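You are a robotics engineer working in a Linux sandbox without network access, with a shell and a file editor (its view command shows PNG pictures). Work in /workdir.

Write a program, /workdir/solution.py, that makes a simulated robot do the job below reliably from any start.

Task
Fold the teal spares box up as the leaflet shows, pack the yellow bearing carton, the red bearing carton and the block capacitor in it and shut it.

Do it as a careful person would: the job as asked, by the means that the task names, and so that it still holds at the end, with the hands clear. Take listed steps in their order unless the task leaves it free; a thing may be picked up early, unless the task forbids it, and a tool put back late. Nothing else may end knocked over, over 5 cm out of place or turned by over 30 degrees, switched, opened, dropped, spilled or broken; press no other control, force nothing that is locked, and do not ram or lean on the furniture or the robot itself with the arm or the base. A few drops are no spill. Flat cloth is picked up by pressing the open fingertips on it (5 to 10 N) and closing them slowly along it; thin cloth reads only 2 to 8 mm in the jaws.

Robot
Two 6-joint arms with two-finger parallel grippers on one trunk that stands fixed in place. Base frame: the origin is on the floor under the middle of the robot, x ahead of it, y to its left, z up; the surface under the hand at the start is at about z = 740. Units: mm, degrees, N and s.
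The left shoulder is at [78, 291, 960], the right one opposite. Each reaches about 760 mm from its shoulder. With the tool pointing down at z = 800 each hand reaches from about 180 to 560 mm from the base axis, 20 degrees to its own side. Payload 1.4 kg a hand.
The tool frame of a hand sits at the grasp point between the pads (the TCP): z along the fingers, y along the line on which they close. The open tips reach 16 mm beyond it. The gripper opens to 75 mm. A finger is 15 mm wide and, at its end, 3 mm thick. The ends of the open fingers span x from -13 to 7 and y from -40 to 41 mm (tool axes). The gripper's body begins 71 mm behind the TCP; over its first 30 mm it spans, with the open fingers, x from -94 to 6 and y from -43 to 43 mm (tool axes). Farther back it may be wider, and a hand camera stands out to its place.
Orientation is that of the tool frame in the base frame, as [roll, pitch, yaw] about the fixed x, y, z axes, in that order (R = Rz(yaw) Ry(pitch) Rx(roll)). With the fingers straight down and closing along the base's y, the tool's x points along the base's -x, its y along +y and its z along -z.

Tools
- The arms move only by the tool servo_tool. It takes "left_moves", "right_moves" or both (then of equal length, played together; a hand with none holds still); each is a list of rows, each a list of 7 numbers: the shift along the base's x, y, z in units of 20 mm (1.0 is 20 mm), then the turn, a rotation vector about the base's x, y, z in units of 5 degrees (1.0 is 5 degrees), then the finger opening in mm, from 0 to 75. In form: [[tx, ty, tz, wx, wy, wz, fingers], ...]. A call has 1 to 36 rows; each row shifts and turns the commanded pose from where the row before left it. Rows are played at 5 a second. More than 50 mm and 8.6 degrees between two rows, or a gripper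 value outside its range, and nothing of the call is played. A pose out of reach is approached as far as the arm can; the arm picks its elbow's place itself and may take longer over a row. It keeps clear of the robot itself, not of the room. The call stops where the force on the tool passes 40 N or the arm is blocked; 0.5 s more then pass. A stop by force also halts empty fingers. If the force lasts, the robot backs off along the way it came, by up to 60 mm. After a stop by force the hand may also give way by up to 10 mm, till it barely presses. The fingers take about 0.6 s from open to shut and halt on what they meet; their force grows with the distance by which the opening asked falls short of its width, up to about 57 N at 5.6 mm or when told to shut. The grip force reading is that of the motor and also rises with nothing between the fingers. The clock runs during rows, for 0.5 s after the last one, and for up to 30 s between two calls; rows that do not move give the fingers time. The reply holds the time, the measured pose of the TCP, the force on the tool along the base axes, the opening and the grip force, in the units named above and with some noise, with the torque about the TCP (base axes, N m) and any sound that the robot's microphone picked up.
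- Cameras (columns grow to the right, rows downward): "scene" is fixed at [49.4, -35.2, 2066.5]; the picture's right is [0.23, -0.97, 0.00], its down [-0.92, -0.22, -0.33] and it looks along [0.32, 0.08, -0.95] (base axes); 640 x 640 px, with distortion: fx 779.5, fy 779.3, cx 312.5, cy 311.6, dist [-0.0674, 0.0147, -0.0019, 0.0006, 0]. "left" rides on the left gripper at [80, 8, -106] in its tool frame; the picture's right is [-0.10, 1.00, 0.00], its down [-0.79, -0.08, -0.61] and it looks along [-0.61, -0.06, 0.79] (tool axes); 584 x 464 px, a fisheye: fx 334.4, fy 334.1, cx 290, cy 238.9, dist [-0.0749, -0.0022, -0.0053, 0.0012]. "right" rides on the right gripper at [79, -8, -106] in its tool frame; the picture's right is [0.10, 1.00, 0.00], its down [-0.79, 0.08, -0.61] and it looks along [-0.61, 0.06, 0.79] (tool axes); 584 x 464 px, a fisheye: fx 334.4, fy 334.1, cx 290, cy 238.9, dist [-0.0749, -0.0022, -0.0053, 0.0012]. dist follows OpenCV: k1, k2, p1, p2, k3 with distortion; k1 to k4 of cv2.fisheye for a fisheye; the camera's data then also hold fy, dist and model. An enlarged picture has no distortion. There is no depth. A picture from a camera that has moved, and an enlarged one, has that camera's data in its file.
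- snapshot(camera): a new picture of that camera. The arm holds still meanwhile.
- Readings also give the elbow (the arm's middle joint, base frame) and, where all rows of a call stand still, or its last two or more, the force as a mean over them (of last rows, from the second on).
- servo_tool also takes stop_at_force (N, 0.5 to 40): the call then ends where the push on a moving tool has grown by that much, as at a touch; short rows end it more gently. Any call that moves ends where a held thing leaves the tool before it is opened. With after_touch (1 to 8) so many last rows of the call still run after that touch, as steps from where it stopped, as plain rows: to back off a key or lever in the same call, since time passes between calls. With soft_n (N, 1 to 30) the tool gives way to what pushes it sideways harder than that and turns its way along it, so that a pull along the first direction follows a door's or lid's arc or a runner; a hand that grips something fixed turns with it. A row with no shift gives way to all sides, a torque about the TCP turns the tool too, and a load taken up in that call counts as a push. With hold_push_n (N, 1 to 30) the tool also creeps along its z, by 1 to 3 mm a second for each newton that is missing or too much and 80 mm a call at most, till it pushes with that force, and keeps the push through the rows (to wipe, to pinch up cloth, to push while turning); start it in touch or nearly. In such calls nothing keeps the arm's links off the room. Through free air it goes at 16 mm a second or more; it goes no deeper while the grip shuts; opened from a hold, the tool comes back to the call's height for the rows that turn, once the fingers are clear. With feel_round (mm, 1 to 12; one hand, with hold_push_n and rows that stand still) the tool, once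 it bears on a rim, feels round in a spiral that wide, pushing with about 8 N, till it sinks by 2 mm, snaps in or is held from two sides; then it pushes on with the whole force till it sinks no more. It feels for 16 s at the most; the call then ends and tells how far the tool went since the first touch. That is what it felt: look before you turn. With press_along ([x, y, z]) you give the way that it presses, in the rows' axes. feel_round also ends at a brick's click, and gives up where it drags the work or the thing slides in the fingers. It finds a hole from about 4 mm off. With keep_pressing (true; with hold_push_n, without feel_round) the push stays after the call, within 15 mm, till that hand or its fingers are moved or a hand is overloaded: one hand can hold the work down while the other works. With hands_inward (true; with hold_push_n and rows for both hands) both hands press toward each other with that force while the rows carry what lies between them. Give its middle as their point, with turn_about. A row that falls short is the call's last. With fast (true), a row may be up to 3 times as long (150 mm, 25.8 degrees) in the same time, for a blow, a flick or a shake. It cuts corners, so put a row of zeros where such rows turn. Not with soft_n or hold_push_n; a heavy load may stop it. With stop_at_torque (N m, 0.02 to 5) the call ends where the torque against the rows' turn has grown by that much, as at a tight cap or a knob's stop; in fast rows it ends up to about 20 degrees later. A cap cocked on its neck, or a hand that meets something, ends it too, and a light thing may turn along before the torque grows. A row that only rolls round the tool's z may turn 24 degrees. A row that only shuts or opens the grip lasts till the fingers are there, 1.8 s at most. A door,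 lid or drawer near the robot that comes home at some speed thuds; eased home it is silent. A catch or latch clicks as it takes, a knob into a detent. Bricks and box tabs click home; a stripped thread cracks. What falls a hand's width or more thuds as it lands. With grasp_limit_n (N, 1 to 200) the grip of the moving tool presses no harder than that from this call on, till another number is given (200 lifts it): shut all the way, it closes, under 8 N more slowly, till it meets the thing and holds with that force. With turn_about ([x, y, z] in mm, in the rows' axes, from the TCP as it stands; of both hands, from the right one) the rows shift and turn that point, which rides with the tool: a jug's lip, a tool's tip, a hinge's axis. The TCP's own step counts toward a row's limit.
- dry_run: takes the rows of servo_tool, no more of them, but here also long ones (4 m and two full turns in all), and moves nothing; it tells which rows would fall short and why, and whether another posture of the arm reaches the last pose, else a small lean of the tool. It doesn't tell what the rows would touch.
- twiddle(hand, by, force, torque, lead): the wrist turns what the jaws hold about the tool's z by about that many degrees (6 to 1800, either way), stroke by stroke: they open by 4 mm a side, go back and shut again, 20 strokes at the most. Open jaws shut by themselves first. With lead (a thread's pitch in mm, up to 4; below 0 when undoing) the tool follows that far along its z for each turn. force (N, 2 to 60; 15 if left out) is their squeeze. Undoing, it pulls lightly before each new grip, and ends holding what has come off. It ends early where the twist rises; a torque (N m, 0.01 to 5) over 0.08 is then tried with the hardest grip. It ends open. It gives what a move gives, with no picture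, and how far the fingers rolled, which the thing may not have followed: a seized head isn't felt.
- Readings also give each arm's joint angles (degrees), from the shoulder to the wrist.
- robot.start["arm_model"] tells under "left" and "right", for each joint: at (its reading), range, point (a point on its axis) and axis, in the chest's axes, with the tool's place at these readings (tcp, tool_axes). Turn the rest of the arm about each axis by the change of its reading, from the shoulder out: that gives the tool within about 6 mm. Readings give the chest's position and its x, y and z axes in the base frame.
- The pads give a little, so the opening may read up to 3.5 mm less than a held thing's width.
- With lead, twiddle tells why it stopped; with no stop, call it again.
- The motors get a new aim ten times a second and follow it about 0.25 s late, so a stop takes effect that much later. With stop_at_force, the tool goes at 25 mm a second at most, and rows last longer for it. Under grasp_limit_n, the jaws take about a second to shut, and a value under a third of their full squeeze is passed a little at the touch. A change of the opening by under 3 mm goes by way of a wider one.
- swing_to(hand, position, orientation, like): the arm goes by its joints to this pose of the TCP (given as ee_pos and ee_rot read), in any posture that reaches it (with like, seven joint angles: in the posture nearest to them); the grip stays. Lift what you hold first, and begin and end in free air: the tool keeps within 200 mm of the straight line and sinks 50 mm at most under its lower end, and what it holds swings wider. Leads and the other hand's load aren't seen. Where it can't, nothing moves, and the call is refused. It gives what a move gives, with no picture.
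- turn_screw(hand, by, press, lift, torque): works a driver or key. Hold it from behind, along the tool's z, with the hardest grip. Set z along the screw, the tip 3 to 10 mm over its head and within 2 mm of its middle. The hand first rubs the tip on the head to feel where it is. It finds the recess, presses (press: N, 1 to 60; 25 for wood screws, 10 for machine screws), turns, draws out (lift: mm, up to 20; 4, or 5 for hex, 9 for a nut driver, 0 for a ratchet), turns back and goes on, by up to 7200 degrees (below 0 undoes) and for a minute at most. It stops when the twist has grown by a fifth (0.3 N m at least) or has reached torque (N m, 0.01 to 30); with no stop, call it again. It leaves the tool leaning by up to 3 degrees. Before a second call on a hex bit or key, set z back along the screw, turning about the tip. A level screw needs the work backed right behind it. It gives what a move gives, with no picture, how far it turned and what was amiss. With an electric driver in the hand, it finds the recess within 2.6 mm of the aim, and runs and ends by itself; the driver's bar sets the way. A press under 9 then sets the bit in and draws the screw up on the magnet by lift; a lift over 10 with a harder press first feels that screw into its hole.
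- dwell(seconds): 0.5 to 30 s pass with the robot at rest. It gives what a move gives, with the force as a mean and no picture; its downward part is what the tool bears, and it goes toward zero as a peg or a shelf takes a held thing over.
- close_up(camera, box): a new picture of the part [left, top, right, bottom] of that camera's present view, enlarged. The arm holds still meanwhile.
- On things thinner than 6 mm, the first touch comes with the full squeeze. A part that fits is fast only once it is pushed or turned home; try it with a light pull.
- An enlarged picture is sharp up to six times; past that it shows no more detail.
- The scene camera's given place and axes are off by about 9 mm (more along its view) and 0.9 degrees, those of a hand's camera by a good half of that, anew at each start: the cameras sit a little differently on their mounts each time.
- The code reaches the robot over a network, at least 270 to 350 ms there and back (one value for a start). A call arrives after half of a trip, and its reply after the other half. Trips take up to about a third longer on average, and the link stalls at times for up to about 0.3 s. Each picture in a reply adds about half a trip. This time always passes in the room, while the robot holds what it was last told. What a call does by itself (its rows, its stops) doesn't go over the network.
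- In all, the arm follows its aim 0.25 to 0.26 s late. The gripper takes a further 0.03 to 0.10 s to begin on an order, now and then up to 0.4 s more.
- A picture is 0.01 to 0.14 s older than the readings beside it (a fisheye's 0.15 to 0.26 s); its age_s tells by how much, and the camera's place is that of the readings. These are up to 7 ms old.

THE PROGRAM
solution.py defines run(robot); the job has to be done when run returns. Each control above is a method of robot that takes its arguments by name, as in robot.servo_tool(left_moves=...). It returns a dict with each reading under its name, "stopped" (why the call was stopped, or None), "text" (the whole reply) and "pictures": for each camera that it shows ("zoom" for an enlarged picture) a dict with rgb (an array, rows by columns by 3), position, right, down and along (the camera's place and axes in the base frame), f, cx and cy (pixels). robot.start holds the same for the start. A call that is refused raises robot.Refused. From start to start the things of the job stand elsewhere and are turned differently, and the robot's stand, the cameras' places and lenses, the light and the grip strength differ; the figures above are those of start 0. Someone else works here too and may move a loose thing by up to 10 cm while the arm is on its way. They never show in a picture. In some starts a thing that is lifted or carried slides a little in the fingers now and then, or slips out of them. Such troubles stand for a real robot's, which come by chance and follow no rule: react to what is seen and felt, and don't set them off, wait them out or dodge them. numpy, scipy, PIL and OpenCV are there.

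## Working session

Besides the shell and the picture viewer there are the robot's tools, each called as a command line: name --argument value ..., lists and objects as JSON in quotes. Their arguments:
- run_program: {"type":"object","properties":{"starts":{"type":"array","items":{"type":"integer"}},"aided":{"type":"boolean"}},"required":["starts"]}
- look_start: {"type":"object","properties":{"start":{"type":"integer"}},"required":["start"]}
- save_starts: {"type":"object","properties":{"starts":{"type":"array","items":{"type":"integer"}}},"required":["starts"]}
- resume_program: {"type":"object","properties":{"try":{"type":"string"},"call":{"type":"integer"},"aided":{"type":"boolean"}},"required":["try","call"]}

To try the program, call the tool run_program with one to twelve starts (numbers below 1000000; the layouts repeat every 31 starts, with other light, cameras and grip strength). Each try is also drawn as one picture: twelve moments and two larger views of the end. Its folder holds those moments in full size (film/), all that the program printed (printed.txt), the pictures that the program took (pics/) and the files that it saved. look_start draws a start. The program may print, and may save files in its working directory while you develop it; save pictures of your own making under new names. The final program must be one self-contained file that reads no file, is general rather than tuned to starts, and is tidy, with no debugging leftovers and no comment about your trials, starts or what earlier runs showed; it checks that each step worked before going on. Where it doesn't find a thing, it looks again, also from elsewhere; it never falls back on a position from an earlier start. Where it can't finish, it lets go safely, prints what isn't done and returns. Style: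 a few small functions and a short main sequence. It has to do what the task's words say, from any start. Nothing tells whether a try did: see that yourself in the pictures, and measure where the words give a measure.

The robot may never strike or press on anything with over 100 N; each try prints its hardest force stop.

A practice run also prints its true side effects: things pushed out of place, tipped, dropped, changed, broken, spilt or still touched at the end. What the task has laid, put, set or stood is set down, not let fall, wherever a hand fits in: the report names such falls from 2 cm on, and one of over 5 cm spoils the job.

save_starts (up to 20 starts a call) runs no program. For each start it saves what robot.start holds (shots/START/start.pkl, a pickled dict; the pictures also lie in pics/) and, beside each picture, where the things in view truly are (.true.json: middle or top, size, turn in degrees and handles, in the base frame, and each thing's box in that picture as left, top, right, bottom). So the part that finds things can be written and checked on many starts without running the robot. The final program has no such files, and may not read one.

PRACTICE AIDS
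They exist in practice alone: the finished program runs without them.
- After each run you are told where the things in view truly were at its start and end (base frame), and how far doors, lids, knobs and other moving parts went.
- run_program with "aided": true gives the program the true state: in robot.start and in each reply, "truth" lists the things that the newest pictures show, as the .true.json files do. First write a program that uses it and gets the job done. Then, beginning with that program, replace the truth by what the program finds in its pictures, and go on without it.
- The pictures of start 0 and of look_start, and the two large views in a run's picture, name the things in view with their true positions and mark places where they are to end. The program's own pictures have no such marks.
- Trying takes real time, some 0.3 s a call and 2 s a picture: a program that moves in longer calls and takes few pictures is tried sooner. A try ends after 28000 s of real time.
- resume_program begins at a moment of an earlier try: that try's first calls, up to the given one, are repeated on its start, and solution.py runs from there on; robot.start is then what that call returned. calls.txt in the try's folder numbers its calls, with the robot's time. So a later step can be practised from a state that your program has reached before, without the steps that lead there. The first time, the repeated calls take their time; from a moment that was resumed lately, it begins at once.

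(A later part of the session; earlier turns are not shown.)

```bash
cd /workdir && cat src/c_cell.py
```

```text
# ---------------------------------------------------------------- moving and looking

CRUISE = TABLE + 85
HOMES = {"left": Way(aim((330, 290, CRUISE + 60), 180), OPEN), "right": Way(aim((330, -290, CRUISE + 60), 180), OPEN)}


def other_hand(hand):
    return HANDS[hand == "left"]


def leaflet_gap(points, free=0.0):
    """How far points are from the corner of the table where the leaflet stands; up to x = free it is known not to."""
    return np.maximum(max(free, 570) + 0.3 * (points[..., 2] - TABLE) - points[..., 0], -30 - points[..., 1])


def trunk_gap(points):
    """How far the balls of an arm stay from the robot's chest and shoulders."""
    x, y, z = np.moveaxis(points, -1, 0)
    gaps = np.minimum(np.maximum(x - 165, z - 868), np.maximum(np.hypot(x - 60, np.abs(y) - 300) - 66, z - 1050))
    return (gaps - BALLS[:, 4]).min(-1)


def comfort(hand, poses, free=0.0):
    """How far, in about mm, an arm stays from its joints' limits, the trunk, the wall and the leaflet at each pose."""
    points = balls(hand, solve(hand, np.asarray(poses)))
    gaps = np.minimum(550 - points[..., 1], leaflet_gap(points, free)) - BALLS[:, 4]
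    return np.min([2 * joint_margins(hand, poses), trunk_gap(points), gaps.min(-1)], 0)


def route(hand, start, end, height):
    """Way points from one free pose to another, above a height where they lie apart."""
    if np.linalg.norm((end.pose - start.pose)[:2, 3]) < 12 and np.linalg.norm(turn_between(start.pose, end.pose)) < 12:
        return line(start, end, 25)
    first, last = (shift(UP * max(height - way.pose[2, 3], 0)) @ way.pose for way in (start, end))
    joints = solve(hand, np.array([first, last]), 17)
    count = int(max(np.linalg.norm((last - first)[:3, 3]) / 40, np.linalg.norm(np.ptp(joints, axis=0)[3:]) / 8)) + 1
    ways = [Way(first, start.width)]
    for share in np.arange(1, count + 1) / count:
        pose = chain(hand, joints[0] + share * (joints[1] - joints[0]))[6]
        pose[:3, 3] = blend(first, last, share)[:3, 3]
        ways.append(Way(pose, end.width))
    return line(start, ways[0], 25) + ways[1:] + line(ways[-1], end, 20)


def side_by_side(routes):
    """The way points of the hands as pairs; a hand that is done waits."""
    length = max(map(len, routes.values()))
    return [{hand: ways[min(step, len(ways) - 1)] for hand, ways in routes.items()} for step in range(length)]


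class Cell:
    """The robot and what it knows of the box."""

    def __init__(self, robot):
        self.robot = robot
        self.arms = {hand: Arm(hand, robot.start) for hand in HANDS}
        self.gains = {camera: colour_gains(picture) for camera, picture in robot.start["pictures"].items()}
        self.box = Tracker(self.arms)
        self.cruise = dict.fromkeys(HANDS, CRUISE)
        self.shunned = set()
        self.holder = None
        self.carrier = None
        self.items = {}
        self.clicks = 0
        self.trouble = None

    def play(self, routes, grip=200):
        """Play the hands' way points together."""
        rows = {hand: [] for hand in routes}
        for ways in side_by_side(routes):
            parts = {hand: self.arms[hand].rows(way) for hand, way in ways.items()}
            for hand, part in parts.items():
                rows[hand] += part + [[0] * 6 + part[0][6:]] * (max(map(len, parts.values())) - len(part))
        for first in range(0, max(map(len, rows.values())), 36):
            moves = {hand + "_moves": part[first:first + 36] for hand, part in rows.items()}
            reply = self.robot.servo_tool(**moves, grasp_limit_n=grip)
            for arm in self.arms.values():
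                arm.read(reply)
            self.robot.played(self, routes, first + 36 >= max(map(len, rows.values())))  #dbg
            self.clicks += reply["text"].count("click")
            if reply["stopped"]:
                for arm in self.arms.values():
                    arm.restart()
                raise Trouble("a move was stopped: " + reply["stopped"])
            if "hand out of reach" in reply["text"]:
                for arm in self.arms.values():
                    if np.linalg.norm((arm.way.pose - arm.pose)[:3, 3]) > 15:
                        arm.restart()
                    arm.adrift = True
                self.robot.say(reply["text"][reply["text"].index("hand out of reach") - 30:][:200])  #dbg
                raise Trouble("a hand could not get where it should")

    def move(self, plans, step=6.0, wait=0, grip=200):
        """Move hands in step through way points, by so many mm a row; a holding hand leans against the other's push."""
        if self.holder and self.holder not in plans:
            hold, (ways,) = self.arms[self.holder].way, plans.values()
            plans = {**plans, self.holder: [hold._replace(push=np.r_[-way.push[:2] / 2, hold.push[2:]]) for way in ways]}
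        routes = {hand: [self.arms[hand].way] for hand in plans}
        for goals in side_by_side(plans):
            count = max(steps_between(routes[hand][-1], goal, step) for hand, goal in goals.items())
            for hand, goal in goals.items():
                routes[hand] += between(routes[hand][-1], goal, count)
        self.play({hand: ways[1:] + ways[-1:] * wait for hand, ways in routes.items()}, grip)

    def settle(self, arm):
        """In free air, make the robot's command a known one again by naming it outright."""
        arm.restart()
        angles = Rotation.from_matrix(arm.command[:3, :3]).as_euler("xyz", degrees=True)
        with suppress(self.robot.Refused):
            arm.read(self.robot.swing_to(hand=arm.name, position=arm.command[:3, 3].tolist(), orientation=angles.tolist()))
            arm.adrift = False

    def room(self, stages):
        """The routes for stages of goals, and how near the arms come to each other on them."""
        now = {hand: arm.way for hand, arm in self.arms.items()}
        plans, passed = [], []
        for goals in stages:
            plans.append({hand: route(hand, now[hand], goal, self.cruise[hand]) for hand, goal in goals.items()})
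            for ways in side_by_side(plans[-1]):
                now.update(ways)
                joints = np.array([solve(hand, now[hand].pose) for hand in HANDS])
                passed += [joints, joints - [arm.offsets for arm in self.arms.values()]]
        return clearance(*np.moveaxis(passed, 1, 0)).min(), plans

    def travel(self, **goals):
        """Take free hands to poses in free air, together or in turn, as keeps the arms apart."""
        for hand in goals:
            if self.arms[hand].adrift:
                self.settle(self.arms[hand])
        turns = [{hand: goal} for hand, goal in goals.items()]
        choices = [[goals], turns, turns[::-1]]
        if len(goals) == 2:
            choices += [[{hand: HOMES[hand]}] + order for hand, order in zip(goals, (turns[::-1], turns))]
        options = []
        for stages in choices:
            options.append(self.room(stages))
            if options[-1][0] > 22:
                break
        for routes in max(options, key=lambda option: option[0])[1]:
            self.play({hand: ways + ways[-1:] for hand, ways in routes.items()})

    def send(self, hand, goal):
        """Take one hand to a pose and the other out of its way."""
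        self.travel(**{hand: goal, other_hand(hand): HOMES[other_hand(hand)]})

    def picture(self, camera):
        reply = self.robot.snapshot(camera=camera)
        self.clicks += reply["text"].count("click")
        return View(balanced(reply["pictures"][camera], self.gains[camera]))

    def first_views(self):
        return {camera: View(balanced(picture, self.gains[camera])) for camera, picture in self.robot.start["pictures"].items()}

    def look(self, hand):
        """Bring the box's shape up to date from a hand's camera."""
        view = self.picture(hand)
        self.robot.looking(self, hand, view)  #dbg
        self.box.update(self.arms[hand], view)
        self.robot.looked(self, hand)  #dbg

    def sight(self, hand):
        """The box's frame as a hand finds it now; it has to be about where it was expected."""
        expected = self.box.place
        self.look(hand)
        if np.linalg.norm((self.box.place - expected) * [1, 1, 2.6]) > 40:
            raise Trouble("the box is not where it was")
        return self.box.frame


def way_in(frame, pose, width, force=(0, 0, 0), finger=0.0):
    """A way point from a pose and force in a frame, both meant for a point so far along the jaws."""
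    pose, force = frame @ pose, frame[:3, :3] @ force
    return Way(pose @ shift([0, -finger, 0]), width, np.r_[force, np.cross(pose[:3, 1] * finger, force)])


def overlooking(hand, point):
    """The way point of an open hand at a point, with its camera toward its shoulder."""
    x, y, _ = SHOULDERS[hand] - point
    return Way(aim(point, np.degrees(np.arctan2(y, x)), np.interp(np.hypot(x, y), [420, 600], [0, 28])), OPEN)


def raised(way, height):
    return Way(shift(UP * height) @ way.pose, way.width)


def press_down(cell, goals):
    """Lower hands gently on to what lies under them and build up their push."""
    cell.move({hand: [raised(way, 9)] for hand, way in goals.items()}, step=16)
    cell.move({hand: [raised(way, 0), way._replace(push=way.push / 6), way] for hand, way in goals.items()}, step=3.5)


def let_go(cell, hands, height):
    """Ease the hands' push off where they stand, and lift them."""
    plans, cell.holder = {}, None
    for hand in hands:
        arm = cell.arms[hand]
        eased = raised(arm.way, 0)
        eased.pose[:2, 3] = arm.pose[:2, 3]
        plans[hand] = [eased, raised(eased, 6), raised(eased, height)]
    cell.move(plans, step=18)


def lifting_off(arm, height):
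    eased = Way(arm.pose, min(arm.width + 12, OPEN))
    return [eased._replace(width=arm.way.width), eased, eased, raised(eased, max(height - eased.pose[2, 3], 0))]


def withdraw(cell):
    """Set down what a hand still carries, let go of whatever the hands touch, and lift them straight up."""
    carrier, cell.carrier, cell.holder = cell.arms.get(cell.carrier), None, None
    if carrier and carrier.width > 20:
        with suppress(Trouble):
            cell.move({carrier.name: [raised(Way(carrier.pose, 0), TABLE + 2 - carrier.pose[2, 3])]}, wait=2, grip=30)
    for hands in (HANDS, HANDS[:1], HANDS[1:], HANDS):
        with suppress(Trouble):
            cell.move({hand: lifting_off(cell.arms[hand], cell.cruise[hand]) for hand in hands}, step=10)
            if hands == HANDS:
                return


@contextmanager
def recovering(cell):
    """Go on after something that fails, with both hands withdrawn."""
    try:
        yield
    except Trouble as trouble:
        cell.robot.say("TROUBLE", trouble, getattr(cell.box, "last", ""))  #dbg
        cell.robot.film()  #dbg
        cell.trouble = trouble
        withdraw(cell)


def persist(cell, action, check, tries=4):
    """Repeat an action till a check shows that it has worked."""
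    for _ in range(tries):
        cell.trouble = Trouble("it did not come out as it should")
        with recovering(cell):
            action()
        with recovering(cell):
            if check():
                return
        cell.robot.say("AGAIN") if tries < 10 else 0  #dbg
    raise cell.trouble


def look_down(cell, hand):
    cell.send(hand, overlooking(hand, carry(cell.box.frame, (-20, 0, 215))))
    cell.look(hand)


def survey(cell, hand):
    """Look at the box from where a hand is, or else from high above it with either hand."""
    with suppress(Trouble):
        return cell.look(hand)
    cell.robot.say("SURVEY", cell.box.last)  #dbg
    with suppress(Trouble):
        return look_down(cell, hand)
    return look_down(cell, other_hand(hand))


def sweep(cell, hand, ways, stride):
    """Lead a hand along an arc, a stride ahead of where it has got to, and push harder when it falls behind."""
    def progress():
        return np.argmin([np.linalg.norm((way.pose - cell.arms[hand].pose)[:3, 3]) for way in ways])

    last, done, effort = len(ways) - 1, progress(), 1.0
    for _ in range(last // stride + 12):
        target = min(done + stride, last)
        middle = ways[(done + target + 1) // 2]
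        push = middle.push * min(effort, 22 / np.linalg.norm(middle.push[:3]))
        cell.move({hand: [middle._replace(push=push), ways[target]._replace(push=push)]}, step=9)
        done = progress()
        cell.robot.say("   sweep", target, done, effort)  #dbg
        if done > target + 70:
            raise Trouble("a finger slipped off a panel")
        if done >= last - 3 or (done >= last - 7 and effort > 1.15):
            return
        effort = np.clip(effort + (target - done - 1) / (3 * stride), 0.8, 2.6)
    raise Trouble("a panel would not bend far enough")


def learn_mount(cell, hand):
    """Learn a camera's place on its hand from the fingers, seen alike against two parts of the blank."""
    arm, seen = cell.arms[hand], []
    for spot in ((0, 0), (12, 12), (-12, -12), (-30, 0), (30, 0), (0, 25), (0, -25), (170, 0), (190, 0)):
        with recovering(cell):
            cell.send(hand, overlooking(hand, carry(cell.box.frame, (*spot, 55))))
        zoom = balanced(cell.robot.close_up(camera=hand, box=[130, 95, 460, 390])["pictures"]["zoom"], cell.gains[hand])
        ends = [find_finger_end(zoom, pixel) for pixel in project(zoom, arm.lens, FINGER_ENDS)]
        cell.robot.say("ends", hand, ends)  #dbg
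        if any(end is None for end in ends):
            view = cell.picture(hand)
            cell.box.expect_place(search_box([(view, cell.box.eye(arm, view))], cell.box.shape, np.arange(-180, 180, 4)))
            continue
        for earlier in seen:
            if np.abs(earlier - ends).max() < 1.3:
                arm.mount = fit_mount(zoom, arm.lens, (earlier + ends) / 2)
                return
        seen.append(np.array(ends))
    raise Trouble("the fingers were not seen against the blank")


def find_box(cell):
    """Find the flat blank in the first pictures, then with each hand from near by."""
    views = [(view, camera_pose(view.picture)) for view in cell.first_views().values()]
    cell.box.expect_place(search_box(views, cell.box.shape, np.arange(-180, 180, 4)))
    for hand in HANDS:
        learn_mount(cell, hand)
        survey(cell, hand)


# ---------------------------------------------------------------- sliding the blank

PRESS_SPOTS = [(0, 0), (-45, 0), (-150, 0), (-150, 45), (-150, -45), (95, 0), (170, 0), (225, 0),
               (0, 100), (0, -100), (-95, 100), (-95, -100), (92, 100), (92, -100)]
TABLE_NEAR = 280


def swept_by(path):
    """The points of the table that the flat blank covers along a path."""
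    points = np.r_[RIM_POINTS[::2], np.pad(PRESS_SPOTS, ((0, 0), (0, 1)))]
    return np.concatenate([carry(on_table(place), points) for place in path])


def slide_path(start, goal):
    """Places from a start to a goal, in a bow that keeps the lid's end from swinging out toward the leaflet."""
    goal = np.r_[goal[:2], start[2] + wrap(goal[2] - start[2])]
    straight = np.linspace(start, goal, int(np.linalg.norm((goal - start) * [1, 1, 2.6]) / 10) + 2)
    bow = np.outer(np.sin(np.linspace(0, np.pi, len(straight))), [-0.55, -0.83, 0])
    known = swept_by([start, goal])[:, :2] + 6
    for depth in range(0, 200, 10):
        path = straight + depth * bow
        points = swept_by(path[::2])
        if (points[leaflet_gap(points) < 0, None, :2] < known).all(-1).any(-1).all() or path[:, 0].min() < 290:
            break
    return path


def pressing(hand, path, spot, force=14.0):
    """The poses and pushes of a hand that takes a spot of the blank along a path, leaning back where it is far."""
    track = np.array([carry(on_table(place), (*spot, CARD)) for place in path])
    reach, ahead = SHOULDERS[hand] - track, np.gradient(track, axis=0)
    leans = np.interp(np.hypot(reach[:, 0], reach[:, 1]), [400, 520], [0, 14])
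    poses = [aim(point, 180, 0, lean, np.degrees(np.arctan2(y, x))) for point, lean, (x, y, _) in zip(track, leans, reach)]
    pushes = force * (0.62 * ahead / (np.linalg.norm(ahead, axis=1)[:, None] + 1e-9) - UP)
    return np.array(poses), np.pad(pushes, ((0, 0), (0, 3)))


def postures(arm, path, spot):
    """Along a path: whether a hand can press on a spot, and its commanded joints when lifted, in touch and pushing."""
    poses, pushes = pressing(arm.name, path, spot)
    lifted, joints = shift(UP * (CRUISE - TABLE)) @ poses, solve(arm.name, poses)
    commands = np.array([solve(arm.name, lifted, 17), joints, joints + give(arm.name, joints, pushes)]) - arm.offsets
    usable = (joint_margins(arm.name, poses) > 10) & (joint_margins(arm.name, lifted) > -4) & (poses[:, 0, 3] > TABLE_NEAR)
    return usable & (trunk_gap(balls(arm.name, commands)).min(0) > 8), commands


def plan_stroke(cell, path):
    """How far along a path two hands can take the blank at best, and by which spots; those that have failed come last."""
    lefts, rights = ({spot: postures(arm, path, spot) for spot in PRESS_SPOTS} for arm in cell.arms.values())
    options = []
    for (left, (left_can, left_joints)), (right, (right_can, right_joints)) in product(lefts.items(), rights.items()):
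        span = np.linalg.norm(np.subtract(left, right))
        if span > 165 and left_can[0] and right_can[0]:
            count = np.argmin(np.r_[left_can & right_can & (clearance(left_joints, right_joints).min(0) > 18), False])
            if count > 1 and clearance(left_joints[:2, None, 0], right_joints[:2, 0]).min() > 14:
                failed = len(cell.shunned & {*zip(HANDS, (left, right))})
                options.append((-failed, count, min(span, 300) - abs(left[1]) - abs(right[1]), left, right))
    if not options:
        raise Trouble("the blank cannot be reached with both hands")
    _, count, _, *spots = max(options)
    return count, dict(zip(HANDS, spots))


def slide(cell, goal):
    """Take the flat blank one stroke toward a place by pressing on it with both hands."""
    start = cell.box.place
    path = slide_path(start, goal + [0, 0, np.clip(0.2 * wrap(goal[2] - start[2]), -8, 8)])
    count, spots = plan_stroke(cell, path)
    cell.shunned.update(spots.items())
    cell.robot.say("slide", start, path[count - 1], count, len(path), *spots.values())  #dbg
    cell.travel(**{hand: Way(shift(UP * 40) @ pressing(hand, path, spot)[0][0], 0) for hand, spot in spots.items()})
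    landing, stroke = {}, {}
    for hand, spot in spots.items():
        cell.sight(hand)
        poses, pushes = pressing(hand, path[:count] + np.linspace(cell.box.place - start, [0, 0, 0], count), spot)
        landing[hand] = Way(poses[0], 0, pushes[0] * [0, 0, 1, 0, 0, 0])
        stroke[hand] = [Way(pose, 0, push) for pose, push in zip(poses, pushes)]
        stroke[hand] += stroke[hand][-1:] + [landing[hand]._replace(pose=poses[-1])]
    press_down(cell, landing)
    cell.box.expect_place(path[count - 1])
    cell.move(stroke, step=8)
    cell.shunned.clear()
    let_go(cell, HANDS, 40)
```

```bash
cd /workdir && cat src/d_fold.py
```

```text
# ---------------------------------------------------------------- folding

def crease_moment(angle):
    """N mm for each mm of a crease's length, while it is bent for the first time."""
    return np.interp(angle, [0, 10, 28, 60, 90, 180], [0, 1.1, 2.05, 1.65, 1.3, 1.15])


def along_and_normal(angle):
    return heading(angle)[:2], heading(angle + 90)[:2]


class Section:
    """A hand that works across one crease, in the upright plane through a point of it."""

    def __init__(self, cell, name, hand, camera, pitch=0):
        self.cell, self.name, self.hand, self.frame = cell, name, hand, cell.box.frame
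        panel = PANELS[name]
        self.camera, self.pitch, self.out = panel.out + camera, pitch, panel.out
        self.hinge = np.array([*panel.hinge, 6.3 * abs(np.sin(np.radians(pitch)))])
        self.outer = np.sign(aim((0, 0, 0), self.camera)[:3, 1] @ heading(self.out))
        outline = np.array(panel.outline) - panel.hinge
        self.length = 46.5 if name == "inner wall" else (outline @ heading(self.out)[:2]).max()
        self.span = np.ptp(outline @ heading(self.out + 90)[:2])

    def finger(self, side, spot, lean, width, force=(0, 0), opening=None):
        """The way point with the outer (1) or inner (-1) finger's end at a spot (outward, up), leaning outward."""
        plane = np.stack([heading(self.out), UP], 1)
        pose = aim(self.hinge + plane @ spot, self.camera, self.pitch, lean, self.out)
        return way_in(self.frame, pose, width if opening is None else opening, plane @ force, side * self.outer * width / 2)

    def poker(self, spot, force=(0, 0)):
        """The way point with the shut fingers' end at a spot."""
        return self.finger(0, spot, 4, 0, force)

    def pushing(self, angle, share=1.0):
        """The way point that bends the panel at an angle: on its edge up to upright, then on its back."""
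        along, normal = along_and_normal(angle)
        on_back = np.interp(angle, [75, 100], [0, 1])
        radius = self.length - 11 * on_back
        spot = CARD / 2 * ([0, 1] - normal) + radius * along + (1 - on_back) * np.array([3.5, -5]) - 2.5 * on_back * normal
        dip = np.interp(angle, [8, 20, 30, 60, 100, 180], [-18, -12, -4, 10, 14, 85])
        force = crease_moment(max(angle, 22)) * self.span / radius / np.sin(np.radians(max(angle, 22) - dip))
        return self.poker(spot, -share * force * heading(dip)[:2])

    def move(self, ways, **how):
        self.cell.move({self.hand: ways}, **how)

    def look(self):
        self.frame = self.cell.sight(self.hand)


def nip(cell, *job, lean=18):
    """Press the blank down with one finger and lift a panel's edge with the other, till it stays a little raised."""
    work = Section(cell, *job)
    width = min(work.length + 27, OPEN)
    level = np.degrees(CARD / width)
    cell.send(work.hand, work.finger(-1, (-22, 62), level, width))
    work.look()
    landing = work.finger(-1, (-22, CARD), level, width)._replace(push=np.r_[-18 * UP, 0, 0, 0])
    press_down(cell, {work.hand: landing})
    felt = cell.arms[work.hand].pose @ np.linalg.inv(landing.pose)
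    cell.robot.say("   felt", (cell.arms[work.hand].pose - landing.pose)[:3, 3], np.linalg.inv(cell.box.frame)[:3, :3] @ turn_between(landing.pose, cell.arms[work.hand].pose))  #dbg

    def pinching(angle, force, opening, both=0.0):
        way = work.finger(-1, (-22, CARD), angle, work.length + 21.5 + angle / 9, force, opening)
        return Way(felt @ way.pose @ turn([0, min(angle + 18, 0) * 0.6, 0]), opening, way.push - np.r_[both * UP, 0, 0, 0])

    work.move([landing._replace(pose=felt @ landing.pose, push=pinching(level, (0, -13), 0, 5).push)])
    work.move([pinching(level, (-1, -13), 0, 5)], wait=4, grip=7)
    work.move([pinching(level, (-3, -20), 0, 4)] * 5 + [pinching(angle, (-6, -25), 0) for angle in np.arange(-4, -lean - 1, -7)], grip=15)
    work.move([pinching(-lean, (0, -force), OPEN) for force in (15, 5, 1)]
              + [work.finger(-1, (-22, 55), -8, work.length + 20, opening=OPEN)], step=13)
    cell.box.expect_angle(work.name, 11, 3)


def take_hold(cell, hand, start, hold, force):
    """Bring one hand to the start of its work, and hold the blank down with the other."""
    other, (spot, *posture) = other_hand(hand), hold
    pose = aim((*spot, CARD), *posture)
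    cell.travel(**{hand: start, other: raised(way_in(cell.box.frame, pose, 0), 62)})
    press_down(cell, {other: way_in(cell.sight(other), pose, 0, (0, 0, -force))})
    cell.holder = other


def push_over(cell, job, hold, goal, seconds, force, rest):
    """Push a raised edge toward its crease till the panel stands, then bend it on to a goal and keep it there a while."""
    work = Section(cell, *job)
    take_hold(cell, work.hand, work.poker((work.length + 11, 62)), hold, 20)
    work.look()
    start, free = cell.box.angle(work.name), min(goal - 35, 100)
    ways = [work.pushing(angle) for angle in np.r_[20:70, 70:goal + 1:1.5] if angle > min(start, 90) - 10]
    if start < 30:
        press_down(cell, {work.hand: work.poker((work.length + 11, 0), (0, -2))})
        work.move([work.poker((work.length + 3, 0.5), (-push, -1.5)) for push in (0.5, 3, 6)]
                  + [work.pushing(angle) for angle in (8, 8, 12, 16, 20)], step=3)
    else:
        work.move([work.poker((work.length + 11, 30)), raised(ways[0], 0)], step=10)
    sweep(cell, work.hand, ways, 11)
    work.move([work.pushing(goal, force / np.linalg.norm(work.pushing(goal).push[:3]))], wait=5 * seconds)
    work.move([work.pushing(angle, 0.3) for angle in np.linspace(goal, free, 6)] + [work.pushing(free, 0)]
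              + [work.poker((22 + 100 - free, height)) for height in (40, 70)], step=11)
    cell.box.expect_angle(work.name, rest, 5)
    for name, panel in PANELS.items():
        if panel.parent == work.name:
            cell.box.expect_angle(name, -5, 5)
    let_go(cell, [cell.holder], 62)


def turn_ear(cell, name, hand, flip, hold):
    """Clamp an ear from above and turn it in, far past square."""
    panel = PANELS[name]
    sense, side = -np.sign(panel.hinge[0] * panel.hinge[1]), np.sign(panel.hinge[1])
    corner = np.array([panel.hinge[0], 76.5 * side, 0])
    start = np.clip(cell.box.angle(name), 30, 90)

    def clamping(angle, width, rise=0.0):
        toward = panel.out + sense * angle
        return way_in(cell.box.frame, aim(corner + 43 * heading(toward) + (30 + rise) * UP, toward + flip), width)

    def astride(rise):
        ear = carry(panel_poses(cell.box.shape)[NAMES.index(name)], corner + 43 * heading(panel.out) + (0, 38 * side, CARD / 2))
        way = clamping(start, 54, rise)
        across = way.pose[:3, 1]
        return way._replace(pose=shift(across * (across @ (ear - way.pose[:3, 3]))) @ way.pose)

    take_hold(cell, hand, astride(45), hold, 10)
    cell.sight(hand)
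    cell.move({hand: [astride(25), astride(0)]}, step=9, wait=1)
    cell.move({hand: [clamping(start, 0)]}, wait=3, grip=30)
    cell.move({hand: [clamping(angle, 0, 1.5) for angle in np.linspace(start, 156, 24)]}, wait=30, grip=30)
    cell.move({hand: [clamping(angle, 0) for angle in np.linspace(156, 88, 10)]}, grip=30)
    cell.move({hand: [clamping(88, 30), clamping(88, 30), clamping(88, 30, 45)]}, step=14)
    cell.box.expect_angle(name, 87)
    let_go(cell, [cell.holder], 62)


def drag(cell, goal):
    """Clamp a standing side from above and take the box by it to a place."""
    def carrying(work):
        held = np.linalg.inv(work.frame) @ work.finger(0, (0, 26), 0, 0).pose
        return [on_table(place) @ held for place in slide_path(cell.box.place, goal)]

    work = max((Section(cell, f"{side} side", hand, camera, pitch) for side in HANDS if cell.box.angle(f"{side} side") > 60
                for hand in HANDS for camera in (90, -90) for pitch in (-20, 0, 20)),
               key=lambda work: min(comfort(work.hand, carrying(work)).min(), 45) - abs(work.pitch) / 4)
    cell.robot.say("drag", work.name, work.hand, work.camera - work.out, work.pitch, comfort(work.hand, carrying(work)).min())  #dbg
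    cell.send(work.hand, work.finger(0, (0, 75), 0, 50))
    work.look()
    work.move([work.finger(0, (0, 60), 0, 50), work.finger(0, (0, 26), 0, 50)], step=12)
    work.move([work.finger(0, (0, 26), 0, 0)], wait=4, grip=45)
    work.move([Way(pose, 0) for pose in carrying(work)], step=14, wait=1, grip=45)
    cell.box.expect_place(goal)
    work.frame = cell.box.frame
    work.move([work.finger(0, (0, height), 0, 40) for height in (26, 26, 26, 75)], step=14)


def lifting(work, side, length, angle, lean, width, under):
    """The way point at which a leaning finger carries the end of a row of panels up about the first crease."""
    along, normal = along_and_normal(angle)
    spot = length * along + CARD / 2 * ([0, 1] - normal) - under * heading(90 - lean)[:2] + [3.5 * (side < 1), 0]
    force = crease_moment(0.75 * max(angle, 8)) * work.span / length
    return work.finger(side, spot, lean, width, force * normal - np.interp(angle, [0, 20, 50], [4, 3.5, 0]) * along)


def get_under(work, side, length, lean, width):
    press_down(work.cell, {work.hand: work.finger(side, (length + 10, 0.5), lean, width, (0, -2.5))})
    work.move([work.finger(side, (length + 3.5 * (side < 1) - 1, 1), lean, width, force) for force in ((-1, -2), (-3.5, -1))], step=3)


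def rolling(work, angle):
    """The way point at which the inner finger rolls the inner wall over the top of the front wall."""
    along, normal = along_and_normal(90 + angle)
    spot = (-3.4, 49.5) + np.interp(angle, [50, 100], [24, 33]) * along - 4.8 * normal
    force = np.interp(angle, [0, 20, 45, 100, 150], [3, 6, 9.5, 6.5, 6]) * (normal - 0.2 * along)
    return work.finger(-1, spot, np.interp(angle, [90, 150], [20, -4]), np.interp(angle, [90, 150], [45, 34]), force)


def raise_strip(work):
    """Push the straight strip up with the inner finger."""
    box = work.cell.box
    edge = carry(np.linalg.inv(box.frame) @ panel_poses(box.shape)[NAMES.index("inner wall")], (-173, 0, 0)) - work.hinge
    length, start = np.clip(np.linalg.norm(edge) + 2, 75, 100), np.degrees(np.arctan2(edge[2], -edge[0]))
    ways = [lifting(work, -1, length, angle, np.interp(angle, [40, 80], [24, 20]), np.interp(angle, [45, 85], [0, 45]),
                    np.interp(angle, [4, 60, 90], [6, 14, 25])) for angle in range(4, 91) if angle > min(start, 80) - 14]
    if start < 18:
        get_under(work, -1, length + 1.5, 24, 0)
    else:
        work.move([work.finger(-1, (115, 40), 24, 0), raised(ways[0], 0)], step=10)
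    sweep(work.cell, work.hand, ways, 12)


def raise_hook(work):
    """Push a strip that has curled and sprung back up again with the outer finger."""
    start = np.clip(work.cell.box.angle("front wall") - 10, 14, 60)
    ways = [lifting(work, 1, 50, angle, 20, OPEN, 12) for angle in np.arange(start, 83, 0.7)]
    work.move([work.finger(1, (66, 62), 20, OPEN), raised(ways[0], 0)], step=10)
    sweep(work.cell, work.hand, ways, 22)
    work.move([rolling(work, 95)], wait=2)


def lock_wall(work):
    """Squeeze and rock the rolled wall till its tabs click into their slots, and press its top down."""
    arm = work.cell.arms[work.hand]
    work.move([work.finger(-1, (-19, 20), -14, 30, (3, -5))], wait=1)
    work.move([work.finger(0, (-1, 22), -14, 0, (0, -4))], wait=6, grip=35)
    work.move([work.finger(0, (1, 22), -22, 0, (0, -9))], wait=3, grip=20)
    work.move([work.finger(0, (-1, 22), -12, 0, (0, -6))], wait=1, grip=12)
    here = work.finger(0, (-1, min(arm.pose[2, 3] - TABLE, 22)), -12, 0)
    work.move([here], grip=12)
    work.move([here._replace(width=36)] * 3 + [work.finger(0, (-3, 64), -6, 36)] * 2, step=16)
    top = work.finger(0, (-4.5, 51), 0, 0, (0, -5))
    press_down(work.cell, {work.hand: top})
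    if (top.pose - arm.pose)[2, 3] < 6:
        work.move([top._replace(push=3 * top.push)], wait=3)
    work.move([raised(top, 0), raised(top, 30)], step=14)


def fold_front(cell, job, hold):
    """Roll the front wall over the ears and lock it, going on from whatever shape it is in."""
    work = Section(cell, *job)
    take_hold(cell, work.hand, work.finger(-1, (111, 62), 24, 0), hold, 22)
    work.look()
    curled = cell.box.angle("wall top") + cell.box.angle("inner wall") > 85
    if curled and cell.box.angle("front wall") > 78:
        work.move([work.finger(0, (-10, height), -14, 50) for height in (75, 75, 24)], step=12)
    else:
        (raise_hook if curled else raise_strip)(work)
        sweep(cell, work.hand, [rolling(work, angle) for angle in range(95 * curled, 151)], 18)
    for name, angle in zip(STRIP, (89, 85, 94)):
        cell.box.expect_angle(name, angle, 2)
    for side in HANDS:
        cell.box.expect_angle(f"{side} side", 89, 2)
        cell.box.expect_angle(f"{side} front ear", 90, 1)
    lock_wall(work)
    let_go(cell, [cell.holder], 62)


AJAR = 71  # the lid's angle at which the flap's end is still clear above the front wall


def on_lid(wall, lid, far, under=0.0):
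    """A spot so far along the lid and so far under its middle plane, with the back wall and the lid at these angles."""
    along, normal = along_and_normal(wall + lid)
    return (0, CARD / 2) + 48.2 * heading(wall)[:2] + far * along + under * normal


def raise_lid(work):
    """Clamp the flap and swing the lid and the back wall up by it, till they stay raised."""
    flap = np.clip(work.cell.box.angle("flap"), 45, 62)

    def clamping(angle, width, rise=0.0, pull=0.0):
        along, normal = along_and_normal(angle)
        lean = 82 - flap - angle
        spot = on_lid(angle, 0, 133) + 17 * heading(angle + flap)[:2] + rise * heading(90 - lean)[:2]
        return work.finger(0, spot, lean, width, pull * (normal + 0.7 * along))

    work.move([clamping(0, 40, 45), clamping(0, 40)], step=10)
    work.move([clamping(0, 0)], wait=3, grip=40)
    work.move([clamping(angle, 0, 0, 1.5) for angle in range(3, 40, 3)], step=10, wait=15, grip=40)
    work.move([clamping(angle, 0) for angle in np.linspace(39, 15, 8)], step=12, grip=40)
    work.move([clamping(15, 44), clamping(15, 44), clamping(15, 44, 45)], step=12)
    work.move([work.finger(1, spot, 30, 70) for spot in ((240, 95), (192, 15))], step=14)


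def lower_lid(work, clamp):
    """With the front wall clamped, fold the back wall up and the lid over, till the wings are inside.

    The finger slides toward the hinge as it pushes, which keeps the free box down on the table.
    """
    cell, start = work.cell, work.cell.box.angle("back wall") + 0.7 * work.cell.box.angle("lid")

    def closing(lid, far=None, width=70):
        along, normal = along_and_normal(90 + lid)
        far = far or 118 - 0.45 * lid
        return work.finger(1, on_lid(90, lid, far, -3), 30, width, (180 - start) / far * (normal - 0.4 * along))

    cell.travel(**{work.hand: work.finger(0, (210, 70), 24, 40), clamp.hand: clamp.finger(0, (-3.4, 75), 0, 40)})
    cell.cruise[work.hand] = TABLE + 215
    clamp.look()
    clamp.move([clamp.finger(0, (-3.4, height), 0, 40) for height in (66, 24)], step=10)
    clamp.move([clamp.finger(0, (-3.4, 24), 0, 0, (0, -4))], wait=3)
    cell.holder = clamp.hand
    work.look()
    ways = [lifting(work, 1, 181, angle, 30, 70, 20) for angle in range(9, 91) if angle > min(start, 80) - 12]
    if start < 20:
        raise_lid(work)
    else:
        work.move([work.finger(1, (215, 70), 30, 70), raised(ways[0], 0)], step=14)
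    cell.box.expect_angle("back wall", 47)
    cell.box.expect_angle("lid", 38)
    sweep(cell, work.hand, ways, 10)
    work.move([closing(lid) for lid in (0, 7, 14, 21, 28, 34, 34, 26, 18)], step=10)
    cell.holder = None
    clamp.move([clamp.finger(0, (-3.4, 24), 0, 28)] * 3 + [clamp.finger(0, (2, 66), 10, 28)] * 2 + [clamp.finger(0, (110, 70), 10, 28)], step=14)
    cell.box.guesses = likely_angles("lid")
    work.move([closing(lid) for lid in np.linspace(18, 68, 11)], step=7, wait=5)
    cell.box.expect_angle("back wall", 87, 2)
    cell.box.expect_angle("lid", AJAR, 4)
    work.move([closing(68 - 3 * share, 88 - 33 * share, 70 - 70 * share) for share in np.linspace(0, 1, 13)], wait=1)


def plant(work, lean):
    """Plant the shut fingers on the table at the foot of a wall, as a stop for the box."""
    work.cell.travel(**{work.hand: work.finger(0, (28, 70), lean, 0)})
    work.look()
    press_down(work.cell, {work.hand: work.finger(0, (5, 0), lean, 0, (0, -18))})
    work.cell.holder = work.hand


def lower_sprung_lid(work, stop):
    """Push a back wall that has sprung back upright again, and go on over its crease to hold the lid ajar."""
    cell = work.cell
    cell.travel(**{work.hand: work.finger(0, (85, 70), 30, 0)})
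    plant(stop, 40)
    work.look()
    ways = [lifting(work, -1, 48, angle, 30, 0, 12) for angle in np.arange(min(cell.box.angle("back wall"), 80) - 14, 91)]
    work.move([work.finger(0, (70, 30), 30, 0), raised(ways[0], 0)], step=10)
    sweep(cell, work.hand, ways, 14)
    work.move([work.finger(0, on_lid(90, lid, far, -4), 30, 0, force) for lid, far, force in
               ((52, 3, (-5, -1)), (55, 20, (-4, -2)), (62, 40, (-3, -3)), (AJAR - 3, 58, (-1, -3)))], step=4, wait=1)
    cell.box.expect_angle("back wall", 87, 2)
    cell.box.expect_angle("lid", AJAR, 4)
    let_go(cell, [stop.hand], 10)
    stop.move([stop.finger(0, (110, 70), 25, 0)], step=14)


def steer(work, way, bias):
    """Take a hand to a way point under load, adding what it falls short by to a bias; return how high it stays."""
    across = work.frame[:3, 1]
    for _ in range(4):
        work.move([way._replace(pose=shift(bias) @ way.pose)], step=4)
        miss = (way.pose - work.cell.arms[work.hand].pose)[:3, 3]
        miss -= across * (across @ miss)
        work.cell.robot.say("   steer", miss @ work.frame[:3, :3], bias @ work.frame[:3, :3])  #dbg
        if np.abs(miss).max() < 1.2 or np.abs(bias + miss).max() > 22:
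            break
        bias += np.clip(0.8 * miss, -4, 4)
    return -miss[2]


def straddling(work, lid, far, push=0.0):
    """The way point with one finger on the lid and the other in front of the flap, so far from the lid's crease."""
    along, normal = along_and_normal(87 + lid)
    return work.finger(-1, on_lid(87, lid, far, 24), 66 - lid, 56, 1.5 * normal - push * along)


def tuck_flap(back, front):
    """With the box stopped from behind, hold the lid ajar, bend the flap just enough and lower it into the box."""
    cell, bias = back.cell, np.zeros(3)
    cell.travel(**{front.hand: raised(straddling(front, AJAR, 190), 25)})
    front.look()
    front.move([raised(straddling(front, AJAR, 162), 20), straddling(front, AJAR, 162)], wait=1)
    let_go(cell, [back.hand], 20)
    plant(back, 20)
    steer(front, straddling(front, AJAR, 158), bias)
    cell.box.expect_angle("lid", AJAR, 4)
    front.look()
    front.move([straddling(front, AJAR, far, push) for far, push in ((146, 0), (138, 4))], step=4)
    for far in (131, 128.5, 126, 123.5):
        steer(front, straddling(front, AJAR, far, 6.5), bias)
        steer(front, straddling(front, 75, far, 6.5), bias)
        if steer(front, straddling(front, 82, far, 6.5), bias.copy()) < 4.5:
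            front.move([straddling(front, 82, far + 4, 2)], step=2)
            return
    raise Trouble("the flap would not go inside")


def press_lid(work):
    """Press the lid home with the finger that rests on it."""
    def pressing_at(lid, lean, force):
        return work.finger(1, on_lid(87, lid, 100, -CARD / 2), lean, 56, (0, -force))

    work.move([pressing_at(82, 8, 1.5), pressing_at(88, 6, 4)], step=5)
    steer(work, pressing_at(93, 4, 4), np.zeros(3))
    work.move([work.cell.arms[work.hand].way], wait=10)
    for name, angle, spread in (("back wall", 87.5, 1), ("lid", 91, 8), ("flap", 86, 1)):
        work.cell.box.expect_angle(name, angle, spread)
    let_go(work.cell, [work.hand], 60)
    let_go(work.cell, [other_hand(work.hand)], 90)
```

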